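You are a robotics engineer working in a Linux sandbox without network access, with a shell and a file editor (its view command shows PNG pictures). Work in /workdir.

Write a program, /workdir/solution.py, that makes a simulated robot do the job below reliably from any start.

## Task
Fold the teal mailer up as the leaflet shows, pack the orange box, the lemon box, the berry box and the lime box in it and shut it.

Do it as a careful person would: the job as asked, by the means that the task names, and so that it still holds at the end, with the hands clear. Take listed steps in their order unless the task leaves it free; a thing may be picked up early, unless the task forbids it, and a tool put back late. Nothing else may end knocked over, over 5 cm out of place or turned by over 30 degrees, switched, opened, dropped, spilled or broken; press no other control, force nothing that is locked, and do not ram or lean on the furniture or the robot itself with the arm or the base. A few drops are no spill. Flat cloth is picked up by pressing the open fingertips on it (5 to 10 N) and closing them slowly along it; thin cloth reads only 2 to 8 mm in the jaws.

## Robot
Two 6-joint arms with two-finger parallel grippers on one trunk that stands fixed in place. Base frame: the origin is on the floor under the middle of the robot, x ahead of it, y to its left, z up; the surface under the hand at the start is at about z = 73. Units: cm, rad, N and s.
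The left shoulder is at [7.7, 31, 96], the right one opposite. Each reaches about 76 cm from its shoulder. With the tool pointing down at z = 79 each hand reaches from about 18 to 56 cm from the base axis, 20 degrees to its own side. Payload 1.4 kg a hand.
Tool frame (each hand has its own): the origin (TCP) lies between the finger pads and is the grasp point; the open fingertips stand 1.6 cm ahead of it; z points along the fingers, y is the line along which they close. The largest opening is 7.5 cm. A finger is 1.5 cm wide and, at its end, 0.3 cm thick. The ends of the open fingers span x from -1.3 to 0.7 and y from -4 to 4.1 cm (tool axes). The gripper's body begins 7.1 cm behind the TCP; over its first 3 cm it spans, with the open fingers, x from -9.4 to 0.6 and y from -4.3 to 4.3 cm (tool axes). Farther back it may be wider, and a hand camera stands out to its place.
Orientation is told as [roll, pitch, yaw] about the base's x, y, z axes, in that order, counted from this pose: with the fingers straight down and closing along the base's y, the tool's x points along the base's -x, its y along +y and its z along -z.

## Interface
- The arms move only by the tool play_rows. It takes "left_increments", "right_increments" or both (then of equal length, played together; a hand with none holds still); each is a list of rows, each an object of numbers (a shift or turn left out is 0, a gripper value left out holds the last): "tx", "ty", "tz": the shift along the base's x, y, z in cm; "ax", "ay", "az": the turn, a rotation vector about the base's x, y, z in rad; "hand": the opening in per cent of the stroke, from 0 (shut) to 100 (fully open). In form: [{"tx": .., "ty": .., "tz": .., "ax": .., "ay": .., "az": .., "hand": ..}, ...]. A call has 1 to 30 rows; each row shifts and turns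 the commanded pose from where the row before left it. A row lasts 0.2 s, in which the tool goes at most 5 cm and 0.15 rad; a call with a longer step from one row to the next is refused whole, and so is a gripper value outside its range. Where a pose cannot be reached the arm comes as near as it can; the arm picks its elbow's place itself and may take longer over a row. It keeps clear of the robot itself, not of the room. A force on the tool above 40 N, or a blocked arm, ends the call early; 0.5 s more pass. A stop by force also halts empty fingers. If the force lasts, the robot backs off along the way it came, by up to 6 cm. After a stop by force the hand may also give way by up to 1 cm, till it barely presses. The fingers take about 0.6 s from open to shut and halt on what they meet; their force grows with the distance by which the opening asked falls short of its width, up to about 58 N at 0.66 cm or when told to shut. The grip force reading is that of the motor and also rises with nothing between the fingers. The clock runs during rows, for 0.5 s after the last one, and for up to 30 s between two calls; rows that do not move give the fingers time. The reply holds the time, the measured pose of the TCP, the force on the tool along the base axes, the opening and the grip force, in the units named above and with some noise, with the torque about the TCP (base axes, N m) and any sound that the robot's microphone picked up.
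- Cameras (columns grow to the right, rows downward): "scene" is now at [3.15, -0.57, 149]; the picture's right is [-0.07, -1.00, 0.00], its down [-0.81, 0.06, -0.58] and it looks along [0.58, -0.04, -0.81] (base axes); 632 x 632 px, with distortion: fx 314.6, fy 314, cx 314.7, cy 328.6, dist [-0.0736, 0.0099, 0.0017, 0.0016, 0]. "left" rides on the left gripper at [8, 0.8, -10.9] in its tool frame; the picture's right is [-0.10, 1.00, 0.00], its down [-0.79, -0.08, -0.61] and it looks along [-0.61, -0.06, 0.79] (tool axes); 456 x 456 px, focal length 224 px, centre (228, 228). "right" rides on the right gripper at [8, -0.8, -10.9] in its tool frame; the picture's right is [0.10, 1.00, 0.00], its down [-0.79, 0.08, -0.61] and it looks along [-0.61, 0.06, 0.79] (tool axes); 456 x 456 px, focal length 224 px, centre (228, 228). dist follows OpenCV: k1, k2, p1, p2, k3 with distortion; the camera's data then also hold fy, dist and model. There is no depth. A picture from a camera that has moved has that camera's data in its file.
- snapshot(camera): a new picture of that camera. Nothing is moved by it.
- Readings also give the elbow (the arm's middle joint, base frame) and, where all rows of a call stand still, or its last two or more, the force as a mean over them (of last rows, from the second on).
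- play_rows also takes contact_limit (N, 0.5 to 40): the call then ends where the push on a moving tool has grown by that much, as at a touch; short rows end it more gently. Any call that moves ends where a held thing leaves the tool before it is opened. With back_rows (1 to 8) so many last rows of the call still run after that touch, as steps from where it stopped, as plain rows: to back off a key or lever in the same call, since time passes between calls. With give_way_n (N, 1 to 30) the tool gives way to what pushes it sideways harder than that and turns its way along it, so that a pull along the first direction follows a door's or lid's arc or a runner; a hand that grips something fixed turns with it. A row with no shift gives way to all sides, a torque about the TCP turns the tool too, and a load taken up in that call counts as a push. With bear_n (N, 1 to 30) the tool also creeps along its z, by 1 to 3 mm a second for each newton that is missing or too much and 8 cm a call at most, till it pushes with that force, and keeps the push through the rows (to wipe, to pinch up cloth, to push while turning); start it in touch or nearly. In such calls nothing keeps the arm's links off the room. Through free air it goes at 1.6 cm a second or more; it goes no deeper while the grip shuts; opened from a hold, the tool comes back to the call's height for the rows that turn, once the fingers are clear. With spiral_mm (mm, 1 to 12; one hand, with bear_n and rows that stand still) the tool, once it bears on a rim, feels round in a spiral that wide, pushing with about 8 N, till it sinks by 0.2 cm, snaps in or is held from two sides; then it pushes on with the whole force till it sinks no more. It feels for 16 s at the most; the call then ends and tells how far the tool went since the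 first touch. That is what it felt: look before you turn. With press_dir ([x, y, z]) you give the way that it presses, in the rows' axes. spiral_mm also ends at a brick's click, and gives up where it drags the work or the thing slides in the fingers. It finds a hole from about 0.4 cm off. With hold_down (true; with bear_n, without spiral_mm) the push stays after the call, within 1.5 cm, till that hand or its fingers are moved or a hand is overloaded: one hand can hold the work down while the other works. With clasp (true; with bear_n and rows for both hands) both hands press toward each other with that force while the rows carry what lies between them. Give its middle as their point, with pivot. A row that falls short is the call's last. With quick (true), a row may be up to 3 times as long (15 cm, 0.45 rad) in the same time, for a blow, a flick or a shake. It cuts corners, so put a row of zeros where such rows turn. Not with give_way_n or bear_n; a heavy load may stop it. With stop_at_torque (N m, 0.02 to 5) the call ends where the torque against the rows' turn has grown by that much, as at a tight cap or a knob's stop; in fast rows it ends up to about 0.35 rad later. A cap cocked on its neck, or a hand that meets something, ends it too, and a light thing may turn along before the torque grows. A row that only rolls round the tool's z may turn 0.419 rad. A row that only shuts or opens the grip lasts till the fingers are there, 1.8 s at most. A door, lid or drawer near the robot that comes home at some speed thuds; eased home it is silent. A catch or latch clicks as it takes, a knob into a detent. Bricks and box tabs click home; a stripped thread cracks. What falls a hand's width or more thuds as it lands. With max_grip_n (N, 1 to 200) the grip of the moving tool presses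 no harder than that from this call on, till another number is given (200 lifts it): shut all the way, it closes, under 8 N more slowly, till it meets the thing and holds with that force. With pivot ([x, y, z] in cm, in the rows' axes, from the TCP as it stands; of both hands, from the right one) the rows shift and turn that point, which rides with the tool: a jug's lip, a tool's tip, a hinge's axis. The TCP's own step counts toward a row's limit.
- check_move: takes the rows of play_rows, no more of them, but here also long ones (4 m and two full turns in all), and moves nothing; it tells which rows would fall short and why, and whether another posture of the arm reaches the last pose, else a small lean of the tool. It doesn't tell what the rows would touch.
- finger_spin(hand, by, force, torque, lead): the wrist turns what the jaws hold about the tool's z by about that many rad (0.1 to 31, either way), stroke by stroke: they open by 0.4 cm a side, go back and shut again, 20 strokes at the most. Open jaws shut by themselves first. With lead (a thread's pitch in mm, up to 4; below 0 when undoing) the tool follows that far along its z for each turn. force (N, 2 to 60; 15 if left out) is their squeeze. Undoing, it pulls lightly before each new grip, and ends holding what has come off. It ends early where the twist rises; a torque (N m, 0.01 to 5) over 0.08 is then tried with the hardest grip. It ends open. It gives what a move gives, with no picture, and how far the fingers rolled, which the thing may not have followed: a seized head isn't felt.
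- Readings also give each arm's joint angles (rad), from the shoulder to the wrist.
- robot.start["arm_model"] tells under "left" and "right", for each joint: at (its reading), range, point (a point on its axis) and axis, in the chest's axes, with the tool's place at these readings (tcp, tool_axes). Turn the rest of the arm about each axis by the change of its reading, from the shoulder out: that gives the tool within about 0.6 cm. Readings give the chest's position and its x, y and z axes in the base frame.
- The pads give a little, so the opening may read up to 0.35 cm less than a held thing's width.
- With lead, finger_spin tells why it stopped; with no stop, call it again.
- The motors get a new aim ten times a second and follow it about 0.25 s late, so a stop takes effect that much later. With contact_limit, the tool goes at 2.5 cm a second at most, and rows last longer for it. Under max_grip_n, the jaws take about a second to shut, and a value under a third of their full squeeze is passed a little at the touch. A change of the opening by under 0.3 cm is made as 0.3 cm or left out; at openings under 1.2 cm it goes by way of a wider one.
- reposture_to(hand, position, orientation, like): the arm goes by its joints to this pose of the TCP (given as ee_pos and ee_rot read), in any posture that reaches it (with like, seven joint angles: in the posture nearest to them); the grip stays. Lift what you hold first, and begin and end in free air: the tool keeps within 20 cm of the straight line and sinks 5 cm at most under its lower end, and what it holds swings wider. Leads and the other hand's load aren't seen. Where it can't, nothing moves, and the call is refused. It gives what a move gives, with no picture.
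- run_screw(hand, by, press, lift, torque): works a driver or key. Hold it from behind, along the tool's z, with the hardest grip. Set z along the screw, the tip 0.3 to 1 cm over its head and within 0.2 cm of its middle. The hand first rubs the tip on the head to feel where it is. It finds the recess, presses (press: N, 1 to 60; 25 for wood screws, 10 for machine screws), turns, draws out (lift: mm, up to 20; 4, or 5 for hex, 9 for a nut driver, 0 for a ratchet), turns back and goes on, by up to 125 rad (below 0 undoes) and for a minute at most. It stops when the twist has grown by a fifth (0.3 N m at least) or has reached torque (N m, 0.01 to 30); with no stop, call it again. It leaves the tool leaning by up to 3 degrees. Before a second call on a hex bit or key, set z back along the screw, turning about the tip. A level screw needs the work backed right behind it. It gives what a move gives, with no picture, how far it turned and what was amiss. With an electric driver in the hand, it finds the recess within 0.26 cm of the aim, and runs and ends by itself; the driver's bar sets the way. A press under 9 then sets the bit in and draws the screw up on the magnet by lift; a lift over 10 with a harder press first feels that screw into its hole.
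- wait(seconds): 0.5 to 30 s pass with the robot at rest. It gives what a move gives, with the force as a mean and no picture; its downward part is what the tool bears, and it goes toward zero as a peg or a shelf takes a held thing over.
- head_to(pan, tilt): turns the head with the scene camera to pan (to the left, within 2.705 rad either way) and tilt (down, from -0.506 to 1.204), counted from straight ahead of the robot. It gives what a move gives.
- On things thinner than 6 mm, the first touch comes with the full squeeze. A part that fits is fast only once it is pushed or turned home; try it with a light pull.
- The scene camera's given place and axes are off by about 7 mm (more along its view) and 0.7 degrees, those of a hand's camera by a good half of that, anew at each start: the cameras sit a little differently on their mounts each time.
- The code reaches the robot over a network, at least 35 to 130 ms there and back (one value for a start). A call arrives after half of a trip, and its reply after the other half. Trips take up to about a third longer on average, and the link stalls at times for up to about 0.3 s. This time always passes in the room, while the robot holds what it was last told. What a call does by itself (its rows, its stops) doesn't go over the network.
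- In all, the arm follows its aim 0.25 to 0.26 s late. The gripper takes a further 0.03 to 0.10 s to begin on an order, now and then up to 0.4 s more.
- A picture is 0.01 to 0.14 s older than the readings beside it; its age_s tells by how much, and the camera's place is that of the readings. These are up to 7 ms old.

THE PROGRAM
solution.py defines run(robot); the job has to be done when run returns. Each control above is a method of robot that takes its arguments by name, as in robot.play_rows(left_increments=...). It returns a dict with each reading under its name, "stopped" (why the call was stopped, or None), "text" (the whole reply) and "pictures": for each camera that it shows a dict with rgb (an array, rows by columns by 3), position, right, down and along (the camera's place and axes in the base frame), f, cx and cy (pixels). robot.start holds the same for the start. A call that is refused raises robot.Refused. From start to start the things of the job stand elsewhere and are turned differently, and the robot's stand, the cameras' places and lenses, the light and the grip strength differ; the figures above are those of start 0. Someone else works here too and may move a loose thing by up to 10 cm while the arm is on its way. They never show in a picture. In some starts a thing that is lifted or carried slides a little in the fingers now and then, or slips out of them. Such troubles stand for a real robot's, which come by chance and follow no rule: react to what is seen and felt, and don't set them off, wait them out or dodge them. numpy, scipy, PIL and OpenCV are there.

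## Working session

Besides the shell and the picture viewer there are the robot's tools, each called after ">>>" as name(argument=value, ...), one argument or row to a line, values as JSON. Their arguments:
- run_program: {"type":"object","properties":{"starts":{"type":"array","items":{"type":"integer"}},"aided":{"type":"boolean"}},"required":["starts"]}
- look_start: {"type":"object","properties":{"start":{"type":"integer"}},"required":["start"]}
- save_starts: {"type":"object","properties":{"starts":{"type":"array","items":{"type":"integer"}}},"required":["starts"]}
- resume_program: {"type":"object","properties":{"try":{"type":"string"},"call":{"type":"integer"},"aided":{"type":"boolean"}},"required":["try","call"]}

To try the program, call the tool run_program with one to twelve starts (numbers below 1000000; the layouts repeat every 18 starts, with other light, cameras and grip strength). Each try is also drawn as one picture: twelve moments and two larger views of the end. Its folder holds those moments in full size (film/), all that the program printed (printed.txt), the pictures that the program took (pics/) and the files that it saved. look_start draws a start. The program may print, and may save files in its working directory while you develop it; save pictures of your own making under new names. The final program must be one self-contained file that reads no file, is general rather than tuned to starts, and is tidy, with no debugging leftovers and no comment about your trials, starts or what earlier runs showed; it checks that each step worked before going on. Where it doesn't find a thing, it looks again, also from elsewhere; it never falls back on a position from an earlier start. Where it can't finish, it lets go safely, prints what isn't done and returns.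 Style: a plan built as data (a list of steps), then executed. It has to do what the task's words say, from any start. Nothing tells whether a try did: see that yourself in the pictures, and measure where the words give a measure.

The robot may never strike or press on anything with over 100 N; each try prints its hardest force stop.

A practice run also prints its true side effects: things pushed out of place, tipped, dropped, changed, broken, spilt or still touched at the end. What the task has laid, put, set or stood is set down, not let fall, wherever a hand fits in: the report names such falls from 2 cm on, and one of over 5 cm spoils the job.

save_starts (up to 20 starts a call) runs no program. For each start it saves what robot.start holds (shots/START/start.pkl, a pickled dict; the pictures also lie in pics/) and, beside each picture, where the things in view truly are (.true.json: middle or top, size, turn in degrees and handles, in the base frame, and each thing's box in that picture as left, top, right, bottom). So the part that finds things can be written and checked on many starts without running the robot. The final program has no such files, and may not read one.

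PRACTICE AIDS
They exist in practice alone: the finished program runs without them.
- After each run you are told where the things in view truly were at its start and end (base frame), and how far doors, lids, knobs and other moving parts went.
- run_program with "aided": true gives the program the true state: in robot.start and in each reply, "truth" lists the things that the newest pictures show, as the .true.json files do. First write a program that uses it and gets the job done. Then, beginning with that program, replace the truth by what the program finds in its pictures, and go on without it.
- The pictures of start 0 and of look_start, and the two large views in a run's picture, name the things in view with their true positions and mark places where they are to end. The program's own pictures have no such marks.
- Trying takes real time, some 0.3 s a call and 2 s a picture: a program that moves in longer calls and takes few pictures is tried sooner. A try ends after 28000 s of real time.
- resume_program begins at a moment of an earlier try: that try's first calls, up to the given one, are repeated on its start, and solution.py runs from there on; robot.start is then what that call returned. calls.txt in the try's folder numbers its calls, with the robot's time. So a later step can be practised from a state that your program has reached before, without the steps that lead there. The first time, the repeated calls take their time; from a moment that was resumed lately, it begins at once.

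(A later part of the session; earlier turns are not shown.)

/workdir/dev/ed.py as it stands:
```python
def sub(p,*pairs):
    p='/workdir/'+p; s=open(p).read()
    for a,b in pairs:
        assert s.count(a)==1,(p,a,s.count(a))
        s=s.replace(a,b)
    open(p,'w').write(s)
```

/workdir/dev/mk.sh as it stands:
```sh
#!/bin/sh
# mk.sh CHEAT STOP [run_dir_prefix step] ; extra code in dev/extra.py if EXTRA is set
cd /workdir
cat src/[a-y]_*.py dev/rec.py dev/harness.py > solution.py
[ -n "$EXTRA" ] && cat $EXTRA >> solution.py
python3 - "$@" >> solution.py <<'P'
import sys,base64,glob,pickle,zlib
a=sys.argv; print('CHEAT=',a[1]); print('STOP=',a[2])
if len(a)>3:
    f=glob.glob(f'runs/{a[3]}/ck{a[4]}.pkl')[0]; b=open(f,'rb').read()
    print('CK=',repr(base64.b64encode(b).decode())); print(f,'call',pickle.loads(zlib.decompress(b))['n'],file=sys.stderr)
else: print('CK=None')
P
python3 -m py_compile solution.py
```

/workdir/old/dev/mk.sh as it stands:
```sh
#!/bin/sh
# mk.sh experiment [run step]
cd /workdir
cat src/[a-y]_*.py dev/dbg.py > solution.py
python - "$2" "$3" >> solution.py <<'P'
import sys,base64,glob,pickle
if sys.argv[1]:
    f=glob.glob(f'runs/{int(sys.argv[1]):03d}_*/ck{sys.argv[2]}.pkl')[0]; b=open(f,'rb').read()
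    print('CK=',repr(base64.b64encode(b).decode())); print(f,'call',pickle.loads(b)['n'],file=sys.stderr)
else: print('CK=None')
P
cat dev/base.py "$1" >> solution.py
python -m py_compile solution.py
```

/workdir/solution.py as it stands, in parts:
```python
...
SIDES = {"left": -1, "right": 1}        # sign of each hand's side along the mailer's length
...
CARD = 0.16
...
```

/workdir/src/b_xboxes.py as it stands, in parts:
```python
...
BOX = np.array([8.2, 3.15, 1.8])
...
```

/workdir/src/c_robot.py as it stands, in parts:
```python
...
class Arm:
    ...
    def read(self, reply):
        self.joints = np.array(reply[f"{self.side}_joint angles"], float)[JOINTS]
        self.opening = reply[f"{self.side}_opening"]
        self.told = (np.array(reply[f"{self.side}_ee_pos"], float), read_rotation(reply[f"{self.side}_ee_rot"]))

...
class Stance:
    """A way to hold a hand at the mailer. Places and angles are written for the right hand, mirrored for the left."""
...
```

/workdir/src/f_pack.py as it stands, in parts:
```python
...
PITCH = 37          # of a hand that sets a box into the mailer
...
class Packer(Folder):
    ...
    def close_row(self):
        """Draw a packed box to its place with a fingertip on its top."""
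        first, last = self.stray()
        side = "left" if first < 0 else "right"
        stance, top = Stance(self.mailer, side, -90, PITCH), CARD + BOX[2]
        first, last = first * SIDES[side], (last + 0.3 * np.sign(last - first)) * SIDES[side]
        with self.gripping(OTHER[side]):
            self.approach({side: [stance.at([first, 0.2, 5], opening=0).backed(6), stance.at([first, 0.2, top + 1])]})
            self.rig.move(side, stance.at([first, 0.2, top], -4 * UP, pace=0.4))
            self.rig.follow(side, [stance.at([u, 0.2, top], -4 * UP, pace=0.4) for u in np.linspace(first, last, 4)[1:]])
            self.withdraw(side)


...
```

```bash
cd /workdir && cat src/b_vision.py src/b_wstate.py; cat dev/harness.py dev/dry.py
```

```text
# ---------------------------------------------------------------- pictures

class View:
    """A picture, with its camera's place and the colour measures that the searches use."""

    def __init__(self, camera, picture):
        self.camera, self.joints, self.rgb = camera, None, picture["rgb"]
        self.position = np.array(picture["position"], float)
        axes = np.array([picture["right"], picture["down"], picture["along"]], float).T
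        self.axes = Rotation.from_matrix(axes).as_matrix()
        self.told = (self.position, self.axes)
        self.focal = np.array([picture["f"], picture.get("fy", picture["f"])], float)
        self.centre = np.array([picture["cx"], picture["cy"]], float)
        self.dist = np.array(picture.get("dist", np.zeros(5)), float)
        self.smooth = cv2.GaussianBlur(self.rgb.astype(np.float32), (0, 0), 0.7)
        red, green, blue = np.moveaxis(self.smooth + 4, 2, 0)
        self.cyan = np.minimum(np.log(green / red), np.log(blue / red))
        self.yellow = np.minimum(np.log(green / blue), np.log(red / blue))
        self.contrast = blue - red

    def ride_on(self, arm):
        """Keep the camera's place in the tool's frame, with the angles that the joints had."""
        tcp, tool = arm.chain.pose(arm.joints)
        self.told = ((self.position - tcp) @ tool, tool.T @ self.axes)
        self.joints = arm.joints - BACKLASH * arm.lead / FRICTION

    def project(self, points):
        local = (np.asarray(points, float) - self.position) @ self.axes
        depth = np.maximum(local[..., 2], 1e-3)
        x, y = np.clip(local[..., 0] / depth, -1.5, 1.5), np.clip(local[..., 1] / depth, -1.5, 1.5)
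        k1, k2, p1, p2, k3 = self.dist
        r2 = x * x + y * y
        gain = 1 + r2 * (k1 + r2 * (k2 + r2 * k3))
        bent = np.stack([x * gain + 2 * p1 * x * y + p2 * (r2 + 2 * x * x),
                         y * gain + p1 * (r2 + 2 * y * y) + 2 * p2 * x * y], -1)
        return bent * self.focal + self.centre

    def sample(self, image, pixels, outside=0.0):
        return map_coordinates(image, [pixels[..., 1], pixels[..., 0]], order=1, cval=outside)

    def from_above(self, image, xs, ys, z):
        """The image as it would look on the level plane z, rows along xs and columns along ys."""
        grid = np.stack(np.broadcast_arrays(xs[:, None], ys[None, :], z), -1)
        pixels = self.project(grid).astype(np.float32)
        return cv2.remap(image, pixels[..., 0], pixels[..., 1], cv2.INTER_LINEAR)

    def cover(self, mailer):
        """The pixels that a mailer would take up."""
        mask = np.zeros(self.cyan.shape, np.uint8)
        for outline in mailer.outlines().values():
            if ((outline - self.position) @ self.axes[:, 2]).min() > 1:
                cv2.fillPoly(mask, [np.round(self.project(outline) * 16).astype(np.int32)], 1, shift=4)
        return mask


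TEAL, WOOD = 0.33, 0.28         # least cyan of the mailer, least yellow of the table


def find_blank(view):
    """The flat blank's rough place in a scene picture, and the share of it that shows as teal."""
    cell, reach = 0.5, 26
    xs, ys = np.arange(-10, 95, cell), np.arange(-60, 60, cell)
    teal = view.from_above((view.cyan > TEAL).astype(np.float32), xs, ys, TABLE_Z)
    wood = view.from_above((view.yellow > WOOD).astype(np.float32), xs, ys, TABLE_Z)
    size = int(2 * reach / cell) + 1
    best = (-np.inf, None)
    for yaw in range(-180, 180, 4):
        shape = np.zeros((size, size), np.uint8)
        for outline in Mailer({"x": reach, "y": reach, "yaw": yaw}).outlines().values():
            cv2.fillPoly(shape, [np.round(outline[:, 1::-1] / cell).astype(np.int32)], 1)
        rim = cv2.dilate(shape, np.ones((9, 9))) - shape
        score = (cv2.matchTemplate(teal - wood, shape.astype(np.float32), cv2.TM_CCORR)
                 - cv2.matchTemplate(teal, rim.astype(np.float32), cv2.TM_CCORR)) / shape.sum()
        i, j = np.unravel_index(score.argmax(), score.shape)
        if score[i, j] > best[0]:
            best = (score[i, j], Mailer({"x": xs[i] + reach, "y": ys[j] + reach, "yaw": float(yaw)}))
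    return best[1], best[0]


def _edge_points(spacing=0.45):
    """For each panel, points along its outline and the outward direction there."""
    result = {}
    for name, (_, _, _, outline) in PANELS.items():
        points, outward = [], []
        for a, b in zip(outline, np.roll(outline, -1, 0)):
            length = np.linalg.norm(b - a)
            if length > 0.9:
                for t in np.linspace(0.35 / length, 1 - 0.35 / length, int(length / spacing)):
                    points.append(a + t * (b - a))
                    outward.append(np.cross(b - a, UP) / length)
        result[name] = (np.array(points), np.array(outward))
    return result


EDGES = _edge_points()


class Edges:
    """Points of the mailer's outline, each matched to a place in one picture."""

    def __init__(self, view, mailer, reach):
        self.view = view
        frames, cover = mailer.frames(), view.cover(mailer)
        self.matches = {}
        steps = np.arange(-reach - 2.5, reach + 2.6, 0.5)
        for name, (flat, outward) in EDGES.items():
            rot, shift = frames[name]
            points = flat @ rot.T + shift
            pixels = view.project(points)
            along = view.project(points + 0.05 * np.cross(UP, outward) @ rot.T) - pixels
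            normal = unit(along[:, ::-1] * [1, -1] + 1e-9)
            normal *= np.sign(((view.project(points + 0.05 * outward @ rot.T) - pixels) * normal).sum(1))[:, None]
            face = np.sign(((view.project(points + 0.05 * rot[:, 2]) - pixels) * normal).sum(1))
            flat = flat + face[:, None] * UP * CARD / 2
            pixels = view.project(flat @ rot.T + shift)
            free = sum(view.sample(cover, pixels + k * normal, 1) for k in (2.5, 4.0)) == 0
            line = pixels[:, None] + steps[:, None] * normal[:, None]
            cyan, yellow, contrast = (view.sample(image, line) for image in (view.cyan, view.yellow, view.contrast))
            drop = contrast[:, 4:-6] - contrast[:, 6:-4]
            peak = (drop >= contrast[:, 3:-7] - contrast[:, 5:-5]) & (drop > contrast[:, 5:-5] - contrast[:, 7:-3])
            found = peak & (cyan[:, :-10] > TEAL) & (yellow[:, 10:] > WOOD) & (drop > 0.2 * (contrast[:, :-10] - contrast[:, 10:]))
            pick = np.where(found, np.abs(steps[5:-5]), np.inf).argmin(1)
            keep = free & found.any(1) & ((points - view.position) @ view.axes[:, 2] > 3)
            if keep.any():
                window = np.take_along_axis(contrast, pick[:, None] + np.arange(1, 10), 1)
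                weight = np.maximum(-np.diff(window, axis=1), 0) ** 2 + 1e-9
                offset = steps[pick + 5] + weight @ np.arange(-1.75, 1.8, 0.5) / weight.sum(1)
                self.matches[name] = (flat[keep], (pixels + offset[:, None] * normal)[keep], normal[keep])

    def misses(self, frames):
        """Distances (px) of the matched places from the outline."""
        if not self.matches:
            return np.zeros(0)
        points = np.vstack([flat @ frames[name][0].T + frames[name][1] for name, (flat, _, _) in self.matches.items()])
        pixels, normals = (np.vstack([match[k] for match in self.matches.values()]) for k in (1, 2))
        return ((self.view.project(points) - pixels) * normals).sum(1)


def soften(misses, scale):
    """Residuals whose squares sum to a Cauchy loss."""
    return np.sign(misses) * np.sqrt(np.log1p((misses / scale) ** 2))


def fit_outline(views, unpack, x, spreads, reaches, extra=lambda x: []):
    """Fit parameters x (about zero, with these spreads) to the mailer's outline in the pictures.

    unpack(x) places the views' cameras and returns the mailer for each view. Gives x and each view's misses.
    """
    def misses(x):
        mailers = unpack(x)
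        frames = {id(mailer): mailer.frames() for mailer in set(mailers)}
        return [e.misses(frames[id(mailer)]) for e, mailer in zip(edges, mailers)]

    def residuals(x):
        return np.concatenate([0.6 * soften(miss, max(0.6, reach / 5)) for miss in misses(x)] + [x / spreads, extra(x)])

    for reach in reaches:
        edges = [Edges(view, mailer, reach) for view, mailer in zip(views, unpack(x))]
        x = least_squares(residuals, x, x_scale=spreads, max_nfev=6).x
    return x, misses(x)


# ---------------------------------------------------------------- the mailer's state from pictures

def _borders(spacing=0.7):
    """Points along all cut edges and creases: panel's number, flat place, direction, and whether on the panel's crease."""
    def on_crease(point, name):
        _, hinge, axis, outline = PANELS[name]
        return np.linalg.norm(np.cross(point - hinge, axis)) < 0.01 and cv2.pointPolygonTest(
            np.float32(outline[:, :2]), tuple(point[:2]), True) > -0.02

    rows = []
    for number, (name, (parent, _, _, outline)) in enumerate(PANELS.items()):
        for a, b in zip(outline, np.roll(outline, -1, 0)):
            count = int(np.linalg.norm(b - a) / spacing + 0.3)
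            for point in a + np.outer((np.arange(count) + 0.5) / max(count, 1), b - a):
                if not any(on_crease(point, child) for child in PANELS if PANELS[child][0] == name):
                    rows.append((number, point, (b - a) / count, bool(parent) and on_crease(point, name)))
    return map(np.array, zip(*rows))


def _panel_map(cell=0.05):
    """The number of the panel at each place of the flat blank."""
    numbers = np.full((int(50 / cell),) * 2, -1, np.int16)
    for number, (*_, outline) in enumerate(PANELS.values()):
        cv2.fillPoly(numbers, [np.round((outline[:, 1::-1] + 25) / cell).astype(np.int32)], number)
    return lambda places: numbers[tuple(np.clip((np.moveaxis(places, -1, 0) + 25) / cell + 0.5, 0, len(numbers) - 1).astype(int))]


OWNER, BORDER, ALONG, IS_CREASE = _borders()
PANEL_AT = _panel_map()
CORNERS = np.vstack([outline for *_, outline in PANELS.values()])
CORNER_OWNER = np.repeat(np.arange(len(PANELS)), [len(outline) for *_, outline in PANELS.values()])
CORNER_SPLITS = np.flatnonzero(np.diff(CORNER_OWNER)) + 1


def crowding(pixels, normals, lengths, weights):
    """For each piece of border, how many pieces lie on the same line of the picture there."""
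    shown = np.flatnonzero(weights)
    pairs = shown[cKDTree(pixels[shown]).query_pairs(6, output_type="ndarray")]
    own, other = np.vstack([pairs, pairs[:, ::-1]]).T
    (dx, dy), (nx, ny) = (pixels[other] - pixels[own]).T, normals[own].T
    shared = np.clip((lengths[own] + lengths[other]) / 2 - np.abs(dx * ny - dy * nx), 0, np.minimum(lengths[own], lengths[other]))
    close = np.clip(1.3 - np.abs(dx * nx + dy * ny) / 2.2, 0, 1) * (normals[own] * normals[other]).sum(1) ** 2
    return 1 + np.bincount(own, weights[other] * close * shared, len(pixels)) / lengths


class Evidence:
    """What one picture tells about the mailer: where it is teal, and where the teal ends or changes its shade."""

    def __init__(self, view):
        self.view = view
        core, near = np.uint8(view.cyan > TEAL), np.ones((5, 5))
        low, high = cv2.erode(view.contrast, near), cv2.dilate(view.contrast, near)
        teal = np.where(cv2.erode(core, near), 1, cv2.dilate(core, near) * (view.contrast - low) / (high - low + 1e-3))
        light = view.smooth.max(2)
        hand = (light < 0.5 * np.median(light[view.yellow > WOOD])) & (view.cyan < 0.15)
        known = 1 - cv2.dilate(cv2.morphologyEx(np.float32(hand), cv2.MORPH_OPEN, near), near)
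        self.area = np.float32(known * (2 * teal - 1))
        inside = cv2.erode(np.float32(core), np.ones((3, 3)))
        shade = np.log(cv2.GaussianBlur(view.smooth[..., 1:].mean(2), (0, 0), 0.6) + 4)
        slopes = [gain * cv2.Sobel(image, cv2.CV_32F, *axis, ksize=1) / 2
                  for image, gain in ((cv2.GaussianBlur(np.float32(teal), (0, 0), 0.7), 2.5 * known), (shade, 20 * inside)) for axis in ((1, 0), (0, 1))]
        self.slopes, self.known = np.dstack(slopes), known

    def score(self, corners, points, along, weights, rots, shifts, flat, nudge):
        view, mask = self.view, np.zeros(self.area.shape, np.uint8)
        for outline in np.split(np.round((view.project(corners) + nudge) * 16).astype(np.int32), CORNER_SPLITS):
            cv2.fillPoly(mask, [outline], 1, shift=4)
        eye = np.einsum("kij,ki->kj", rots, view.position - shifts)[:, None]
        crossing = (flat[..., 2] * eye[..., 2] < 0) & (np.abs(flat[..., 2]) > 0.1)
        panel, index = np.nonzero(crossing)
        near, far = flat[crossing], eye[panel, 0]
        hits = near[:, :2] + (near[:, 2] / (near[:, 2] - far[:, 2]))[:, None] * (far - near)[:, :2]
        weights = weights.copy()
        weights[index[PANEL_AT(hits) == panel]] = 0
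        pixels = view.project(points)
        across = (view.project(points + along) - pixels)[:, ::-1] * [1, -1]
        length = np.linalg.norm(across, axis=1) + 1e-6
        place = np.float32(pixels + nudge)[None]
        slopes, known = (cv2.remap(image, place, None, cv2.INTER_LINEAR)[0] for image in (self.slopes, self.known))
        steep = np.abs((slopes.reshape(-1, 2, 2) * across[:, None]).sum(2)).max(1) / length
        area = cv2.mean(self.area, mask)[0] * cv2.countNonZero(mask)
        weights /= crowding(pixels, across / length[:, None], length, weights)
        return 0.3 * area + (weights * length * (steep / (0.6 + steep) * 1.6 - 0.35 * known)).sum()


def likeness(evidence, mailer, nudges):
    """How well the pictures, each shifted by some pixels, show a mailer in this state."""
    rots, shifts = map(np.array, zip(*mailer.frames().values()))
    points = np.einsum("nij,nj->ni", rots[OWNER], BORDER) + shifts[OWNER]
    along = np.einsum("nij,nj->ni", rots[OWNER], ALONG)
    corners = np.einsum("nij,nj->ni", rots[CORNER_OWNER], CORNERS) + shifts[CORNER_OWNER]
    bends = np.abs([mailer.values.get(name, 0) for name in PANELS])
    weights = np.where(IS_CREASE, np.clip(bends[OWNER] / 30 - 0.5, 0, 1), 1.0)
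    flat = (points - shifts[:, None]) @ rots
    sunk = np.maximum(TABLE_Z - corners[:, 2], 0).sum()
    return sum(e.score(corners, points, along, weights, rots, shifts, flat, nudge) for e, nudge in zip(evidence, nudges)) - 20 * sunk


def lines(directions, step, count):
    return [np.outer(step * np.r_[-count:0, 1:count + 1], direction) for direction in directions if direction.any()]


def climb(score, x, tries):
    """Move x to the best of each line's offsets in turn; gives x and its score."""
    best = score(x)
    for offsets in tries:
        scores = [score(x + offset) for offset in offsets]
        if max(scores) > best:
            x, best = x + offsets[np.argmax(scores)], max(scores)
    return x, best


def fit_mailer(views, before, expected, fixed):
    """The mailer's state in the pictures; the values named in `expected` have been worked on and may be anything."""
    evidence, guess, before = [Evidence(view) for view in views], before.but(expected | fixed), before.but(fixed)
    keys = [*PLACE, *list(PANELS)[1:]]
    axis = {key: row * (key not in fixed) for key, row in zip(keys + [0, 1, 2, 3], np.eye(len(keys) + 4))}
    spreads = np.array([10, 10, 30] + [12 if key in expected else 5 for key in keys[3:]] + [1.5] * 4)

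    def score(x):
        mailer, nudges = guess.moved(keys, x), [np.zeros(2), *x[-4:].reshape(2, 2)]
        if any(mailer[key] > (112 if key == "tuck" else 94) for key in keys[3:]):
            return -np.inf
        return likeness(evidence, mailer, nudges) - 3 * np.log1p((x / spreads) ** 2).sum() - (x[-4:] ** 2).sum()

    places = [0.15 * axis["x"], 0.15 * axis["y"], 0.6 * axis["yaw"]]
    creases = {key: axis[key] + axis.get(key.replace("inner", "rim"), 0) * key.endswith("inner") for key in keys[3:] if "rim" not in key}
    creases = {key: direction / (2.5 if key in ("back", "lid") or "inner" in key else 1) for key, direction in creases.items()}
    counter = [axis[a] - axis[b] for a, b in (("back", "lid"), ("lid", "tuck"), ("left outer", "left rim"), ("right outer", "right rim"))]
    worked = [direction for key, direction in creases.items() if key in expected]
    starts = [np.zeros(len(axis)), np.array([before[key] - guess[key] for key in keys] + [0] * 4)][:1 + bool(expected)]
    rough = lines(places, 10, 7) + lines(places, 3, 3) + lines(worked, 6, 20) + lines(places, 1.5, 2) + lines(worked, 2.5, 3)
    x, _ = max((climb(score, x, rough) for x in starts), key=lambda fit: fit[1])
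    fine = [*places, *(0.4 * axis[k] for k in range(4))]
    for step, count in ((4, 6), (2, 2), (0.8, 2)):
        x, _ = climb(score, x, lines(fine, step / 3, 2) + lines([*creases.values(), *counter], step, count))
    return guess.moved(keys, climb(score, x, lines(fine, 0.15, 2))[0])


def refit_place(view, mailer):
    """The mailer's place as one camera has it, which a hand can go by with no error of its own calibration."""
    evidence, steps = [Evidence(view)], np.diag([0.1, 0.1, 0.4])[[1, 0, 2]]

    def score(x):
        return likeness(evidence, mailer.moved(PLACE, x), [np.zeros(2)]) - ((x / [0.4, 0.6, 2]) ** 2).sum()

    return mailer.moved(PLACE, climb(score, np.zeros(3), lines(steps, 2, 4) + lines(steps, 1, 2) + lines(steps, 0.4, 2))[0])


import sys
GAUGE=[0,np.zeros(3),np.zeros(3)]
def gauged(t):
    t={k:v for k,v in t.items() if k!='tilt'}; p=about(UP,GAUGE[0])@(np.array([t['x'],t['y'],0])-GAUGE[1])+GAUGE[2]
    return Mailer(t|dict(x=p[0],y=p[1],yaw=t['yaw']+GAUGE[0]))
_calibrate=calibrate
def calibrate(rig,sightings):
    m,mi=_calibrate(rig,sightings)
    if TRUTH:
        GAUGE[:]=wrap(m['yaw']-TRUTH['yaw']),np.array([TRUTH['x'],TRUTH['y'],0]),np.array([m['x'],m['y'],0])
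    say('cal',[(len(k),round(float(np.median(abs(k))),2)) if len(k) else 0 for k in mi],np.round(GAUGE[0],1),(GAUGE[2]-GAUGE[1]).round(1))
    return m,mi
def say(*a):
    with open('log.txt','a') as f: print(*a,file=f)
_fit=globals().get('fit_mailer'); LAST={}
def fit_mailer(views,mailer,expected,fixed):
    with open('see.pkl','ab') as f: pickle.dump(dict(n=ROBOT[0].n,tag=TAG[0],before=mailer.values,expected=expected,fixed=fixed,truth=gauged(TRUTH).values if TRUTH else None),f)
    m=gauged(TRUTH) if CHEAT else _fit(views,mailer,expected,fixed)
    ch={k:v for k,v in m.values.items() if abs(v-LAST.get(k,0))>(0.3 if k in 'xy' else 1.5) or k in expected}; LAST.update(m.values)
    s=' '.join(f'{ab(k)}={x:.{1 if k in "xy" else 0}f}' for k,x in ch.items())
    if TRUTH and not CHEAT:
        FRESH={k for f in SEEN[-3:] for k in f}
        t=gauged(TRUTH); s+=' ERR '+' '.join(f'{ab(k)}{wrap(m[k]-x):+.{1 if k in ("x","y","yaw") else 0}f}' for k,x in t.values.items() if k in FRESH and k not in fixed and abs(wrap(m[k]-x))>(0.25 if k in 'xy' else 1 if k=='yaw' else 4))
    say('     ->',s); return m
def flat(o):
    if type(o).__name__ in('Job','Rig','Arm','Chain','Mailer','Pose','Table'): return ('@',type(o).__name__,{k:flat(v) if k!='sightings' else [0]*len(v) for k,v in o.__dict__.items() if k not in('robot','reply','scene')})
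    if type(o).__name__=='Box': return ('#',*o)
    if isinstance(o,dict): return {k:flat(v) for k,v in o.items()}
    if isinstance(o,list): return [flat(v) for v in o]
    return o
def unflat(o):
    if isinstance(o,tuple) and o and isinstance(o[0],str) and o[0]=='#': return Box(*o[1:])
    if isinstance(o,tuple) and len(o)==3 and isinstance(o[0],str) and o[0]=='@':
        x=object.__new__(globals()[o[1]]); x.__dict__.update({k:unflat(v) for k,v in o[2].items()})
        if o[1]=='Arm': x.limits=x.chain.limits.copy(); x.limits[2,0]=LEAST_ELBOW
        return x
    if isinstance(o,dict): return {k:unflat(v) for k,v in o.items()}
    if isinstance(o,list): return [unflat(v) for v in o]
    return o
ROBOT=[None]; SUM=[]; K=[0]; ONLY=None
def save(job,name):
    import zlib
    open(f'ck{name}.pkl','wb').write(zlib.compress(pickle.dumps(dict(n=ROBOT[0].n,k=K[0],job=flat(job),gauge=GAUGE,truth=TRUTH,boxt=BOXT))))
def _wrap(name):
    f=getattr(Job,name)
    def g(job,*a):
        TAG[0]=' '.join([name,*[x for x in a if isinstance(x,str)]]); SUM.append(TAG[0])
        say(f"[c{ROBOT[0].n} t{job.rig.reply['time_s']:.0f}]",TAG[0]); save(job,f'c{ROBOT[0].n}')
        try: return f(job,*a)
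        except Exception as e:
            t=ROBOT[0].last['text'] if hasattr(ROBOT[0],'last') else ''; i=t.find('out of reach')
            say('     !!',f'c{ROBOT[0].n}',str(e)[:60],t[i:i+200].split('\n')[0] if i>=0 else ''); raise
    g.__name__=name; return g
_li=Job.look_inside
def li(job):
    _li(job); m=Mailer({k:TRUTH[k] for k in PLACE}) if TRUTH else None
    say('     row',np.round(job.row,1),'true',*[np.r_[m.local(b[:3]),wrap(b[3]-m['yaw']-90,180),b[4]].round(1) for b in BOXT.values() if abs(m.local(b[:3])[0])<9] if m else '')
_move=Rig.move
def move(rig,side,*poses,**o):
    _move(rig,side,*poses,**o)
    if TAG[0].startswith('lift_edge') and len(poses)>2:
        a=rig.arms[side]; t=truth_of(rig.reply); k=TAG[0][10:]
        with open('log.txt','a') as f: print('  o%.2f z%.2f a%.0f'%(a.opening,a.pose.tip[2]-a.goal.tip[2],t.get(k,np.nan)),end='',file=f)
Rig.move=move
_done={}
def _patch(step):
    act,*a=step.action
    return step._replace(action=(_done.setdefault(act.__name__,_wrap(act.__name__)),*a),needs=tuple(map(_patch,step.needs)),then=tuple(li if f is _li else f for f in step.then))
def run(robot):
    import zlib,collections
    ck=pickle.loads(zlib.decompress(base64.b64decode(CK))) if CK else None
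    robot=ROBOT[0]=Counting(robot,ck['n'] if ck else 0); first=0
    if ck:
        job=unflat(ck['job']); job.rig.robot=robot; job.__dict__.setdefault('clicked',set(job.latched)); job.holder=None; job.__dict__.setdefault('row',[]); job.packed=tuple(job.packed); job.__dict__.setdefault('rubbed',set()); [a.__dict__.setdefault('aim_known',True) for a in job.rig.arms.values()]; job.rig.reply=robot.start; first=ck['k']; GAUGE[:]=ck['gauge']; TRUTH.update(ck['truth']); BOXT.update(ck['boxt']); job.scene=job.rig.look('scene')
    else: job=Job(robot)
    t0=time.process_time()
    for k,step in list(enumerate(PLAN))[first:STOP]:
        K[0]=k; save(job,k)
        if ONLY is not None and k==first: step=step._replace(needs=(),tries=ONLY) if ONLY>0 else step._replace(tries=-ONLY)
        say(f'== {k} c{robot.n}')
        try: carry_out(job,_patch(step))
        except (Trouble,robot.Refused) as e:
            print('FAILED',k,e); say('FAILED',k,e); break
    else:
        k=len(PLAN[:STOP]); open(f'ck{k}.pkl','wb').write(zlib.compress(pickle.dumps(dict(n=robot.n,k=k,job=flat(job),gauge=GAUGE,truth=TRUTH,boxt=BOXT)))); print('DONE',k)
    try: job.rest(*SIDES)
    except Trouble: t=robot.last['text']; print('REST',t[t.find('out of reach'):][:300])
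    print('c',robot.n,'cpu %.0f'%(time.process_time()-t0),{k:n for k,n in collections.Counter(SUM).items() if n>1})
exec(open('/workdir/dev/lab.py').read())
src=open('/workdir/dev/off.py').read(); exec(src[src.index("START="):src.index("import json,glob")])
class FakeRobot:
    class Refused(Exception): pass
    start=START
    def wait(s,**k): return None
import os; FLIP=int(os.environ.get('FLIP',1)); NOTES={}
def note(k,v): NOTES[k]=min(NOTES.get(k,99),v)
def play(self,tracks,holding=False,**o):
    count=max(len(r) for r in tracks.values()); job=JOB[0]
    for k in range(count):
        for side,rows in tracks.items():
            q,f,op=row_at(rows,(k+1)/count); a=self.arms[side]; a.wanted=a.joints=q; a.force=f
            if op is not None: a.opening=max(op,3.05 if job.carrying==side or o.get('max_grip_n')==15 and job.mode=='box' else 0) if job.mode!='lift' or op>=STROKE else op+2.8
            p=a.pose; lo,hi=a.chain.limits.T; lo=lo.copy(); lo[2]=.35; mg=np.degrees(np.minimum(q-lo,hi-q))
            if mg.min()<6: note(f'{side[0]}.j{mg.argmin()}',mg.min())
            b=min((p.tip+p.axes@pt)[0]-least for pt,least in BODY_LIMITS)
            w=p.tip+p.axes@[0,0,-21.6]
            if b<0 and abs(w[1])<30 and w[2]<99: note(f'{side[0]}.body',b)
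        if k%2==0 and (SW[0] or k%6==0):
            Cs={h:cloud(h,a.pose,a.opening,a.joints)[0] for h,a in self.arms.items()}
            d=cKDTree(np.vstack(list(Cs['left'].values()))[::3]).query(np.vstack(list(Cs['right'].values()))[::3],distance_upper_bound=6)[0].min()
            if d<3.4: note('hands'+'~'*SW[0],d)
            if SW[0]:
                for h in tracks:
                    P=np.vstack([c[::4] for c in Cs[h].values()]); P=P[(np.abs(job.mailer.local(P))<[22,27,22]).all(1)]
                    for m in job.states if len(P) else ():
                        fr=m.frames()
                        for n in PANELS:
                            d=pdist(P,n,fr).min()
                            if d<1.5: note(f'{h[0]}~{n}',d)
Rig.play=play; Rig.wait=lambda s,t:None; Rig.settle=lambda s,*a,**k:None; Rig.look=lambda s,c:None
_mb=Rig.move_both; SW=[0]; JOB=[None]
def mb(self,paths,**o):
    SW[0]=int(any(p[0].pace is None for p in paths.values())); _mb(self,paths,**o)
Rig.move_both=mb
Watcher.confirm=lambda s:None; Rig.aim_anew=lambda s,h:None
def dry(x0,y0,dyaw=0,dx=0,only=None):
    job=JOB[0]=Job(FakeRobot()); job.table=T=object.__new__(Table); T.edges=(20,70,y0+37); T.top=np.ones((len(T.XS),len(T.YS)),bool)
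    T.places={n:Mailer(dict(x=x,y=y0,yaw=-90.)) for n,x in (('first',x0),('flat',min(x0,35.5)),('upright',41.5))}
    job.mailer=T.places['first']; job.states=[job.mailer]; job.mode=''; job.rest(*SIDES); job.look_out(*SIDES)
    def do(step,force=False):
        if step.action[0] in (Job.survey,Job.park) or step.done(job,0) and not force: return
        for n in step.needs: do(n)
        act,*args=step.action; ex=step.expected if isinstance(step.expected,dict) else {}
        job.mode={Job.lift_edge:'lift',Job.pack:'box'}.get(act,'')
        if act==Job.pack:
            job.boxes[args[0]]=Box(np.array([38+10*(args[0] in('berry','lime')),y0+FLIP*(28 if args[0] in('orange','berry') else -28),73.]),np.eye(3)); job.rest(*SIDES)
        NOTES.clear(); job.states=[job.mailer,job.mailer.but(ex)]
        if not only or act.__name__ in only:
            try: ex=ex|(act(job,*args) or {}); job.look_out(*SIDES)
            except (Trouble,StopIteration) as e: NOTES[str(e)]=0; job.touching.clear(); n=dict(NOTES); job.look_out(*SIDES); NOTES.clear(); NOTES.update(n)
        elif act==Job.slide: job.mailer=job.mailer.but({k:T.places[args[0]][k] for k in PLACE})
        if act==Job.slide: ex=ex|{k:T.places[args[0]][k]+d for k,d in zip(PLACE,(dx,0,dyaw))}
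        if NOTES: print('  ',act.__name__,*args[:2],{k:round(float(v),1) for k,v in NOTES.items()})
        if act==Job.pack: job.row=job.row+[BERTHS[len(job.row)][0]]; job.packed=BOXES[:len(job.row)]
        job.mailer=job.mailer.but(ex); job.latched={h for h in SIDES if job.mailer[h+' outer']>76}
    print('x0,y0',x0,y0,dyaw,dx)
    for step in PLAN:
        do(step)
        if step.action[0]==Job.latch_side:
            h=step.action[1]; keep=job.mailer; job.mailer=keep.but({h+' outer':50,h+' rim':50,h+' inner':50}); job.latched.discard(h); do(step._replace(needs=()),True); job.mailer=keep
        if step is ROW:
            for row in ([-6],[-5,0],[-5,-2,3],[-5,-2,1,6]): job.row=row; job.mode=''; do(ROW)
        if step.action[0]==Job.lower_lid: do(slide('upright'),True)
refit_place=lambda v,m:m; fit_box=lambda v,m,n,p,s:(p(np.zeros(3)),1)
fit_lying=lambda v,m,n,b,r:(b,1); colour_maps=lambda v:None
if __name__=='__main__':
    for a in sys.argv[1].split():
        dry(*map(float,a.split(',')),only=sys.argv[2:])
```

```bash
cd /workdir && cat > /tmp/e.py <<'E'
exec(open('/workdir/dev/ed.py').read())
sub('src/f_pack.py',('''        side = "left" if first < 0 else "right"
        stance, top = Stance(self.mailer, side, -90, PITCH), CARD + BOX[2]
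        first, last = first * SIDES[side], (last + 0.3 * np.sign(last - first)) * SIDES[side]
''','''        side = "left" if first + last < 0 else "right"
        first, last = first * SIDES[side], (last + 0.3 * np.sign(last - first)) * SIDES[side]
        stance, top = Stance(self.mailer, side, -90, PITCH, np.interp(min(first, last), (-1, 5), (28, 4)), 180), CARD + BOX[2]
'''))
E
python3 /tmp/e.py; python3 dev/dry.py "35.5,0 35.5,-5" close_row
```

```text
x0,y0 35.5 0.0 0 0
   close_row {'r.body': -0.0, 'hands~': 3.3}
   close_row {'r.body': -0.0, 'hands': 2.5}
   close_row {'l.body': -0.0, 'hands': 3.1}
   close_row {'l.body': -0.0}
x0,y0 35.5 -5.0 0 0
   close_row {'r.body': -0.0}
   close_row {'r.body': -0.0, 'hands': 2.5}
   close_row {'l.body': -0.0, 'hands': 3.1}
   close_row {'l.body': -0.0}
```

```bash
cd /workdir && cat > /tmp/e.py <<'E'
exec(open('/workdir/dev/ed.py').read())
sub('src/f_pack.py',('''        first, last = first * SIDES[side], (last + 0.3 * np.sign(last - first)) * SIDES[side]
        stance, top = Stance(self.mailer, side, -90, PITCH, np.interp(min(first, last), (-1, 5), (28, 4)), 180), CARD + BOX[2]
''','''        first, last = np.array([first, last + 0.3 * np.sign(last - first)]) * SIDES[side] + 0.7 * (abs(first) < 3.5)
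        stance, top = Stance(self.mailer, side, -90, PITCH, np.interp(min(first, last), (1, 5), (28, 4)), 180), CARD + BOX[2]
'''))
E
python3 /tmp/e.py; python3 dev/dry.py "35.5,0 35.5,-5" close_row; sh dev/mk.sh 0 None; python3 dev/dry.py "35.5,0" latch_side pack
```

```text
x0,y0 35.5 0.0 0 0
   close_row {'r.body': -0.0}
   close_row {'r.body': -0.0}
   close_row {'l.body': -0.0}
   close_row {'l.body': -0.0}
x0,y0 35.5 -5.0 0 0
   close_row {'r.body': -0.0}
   close_row {'r.body': -0.0}
   close_row {'l.body': -0.0}
   close_row {'l.body': -0.0}
x0,y0 35.5 0.0 0 0
```

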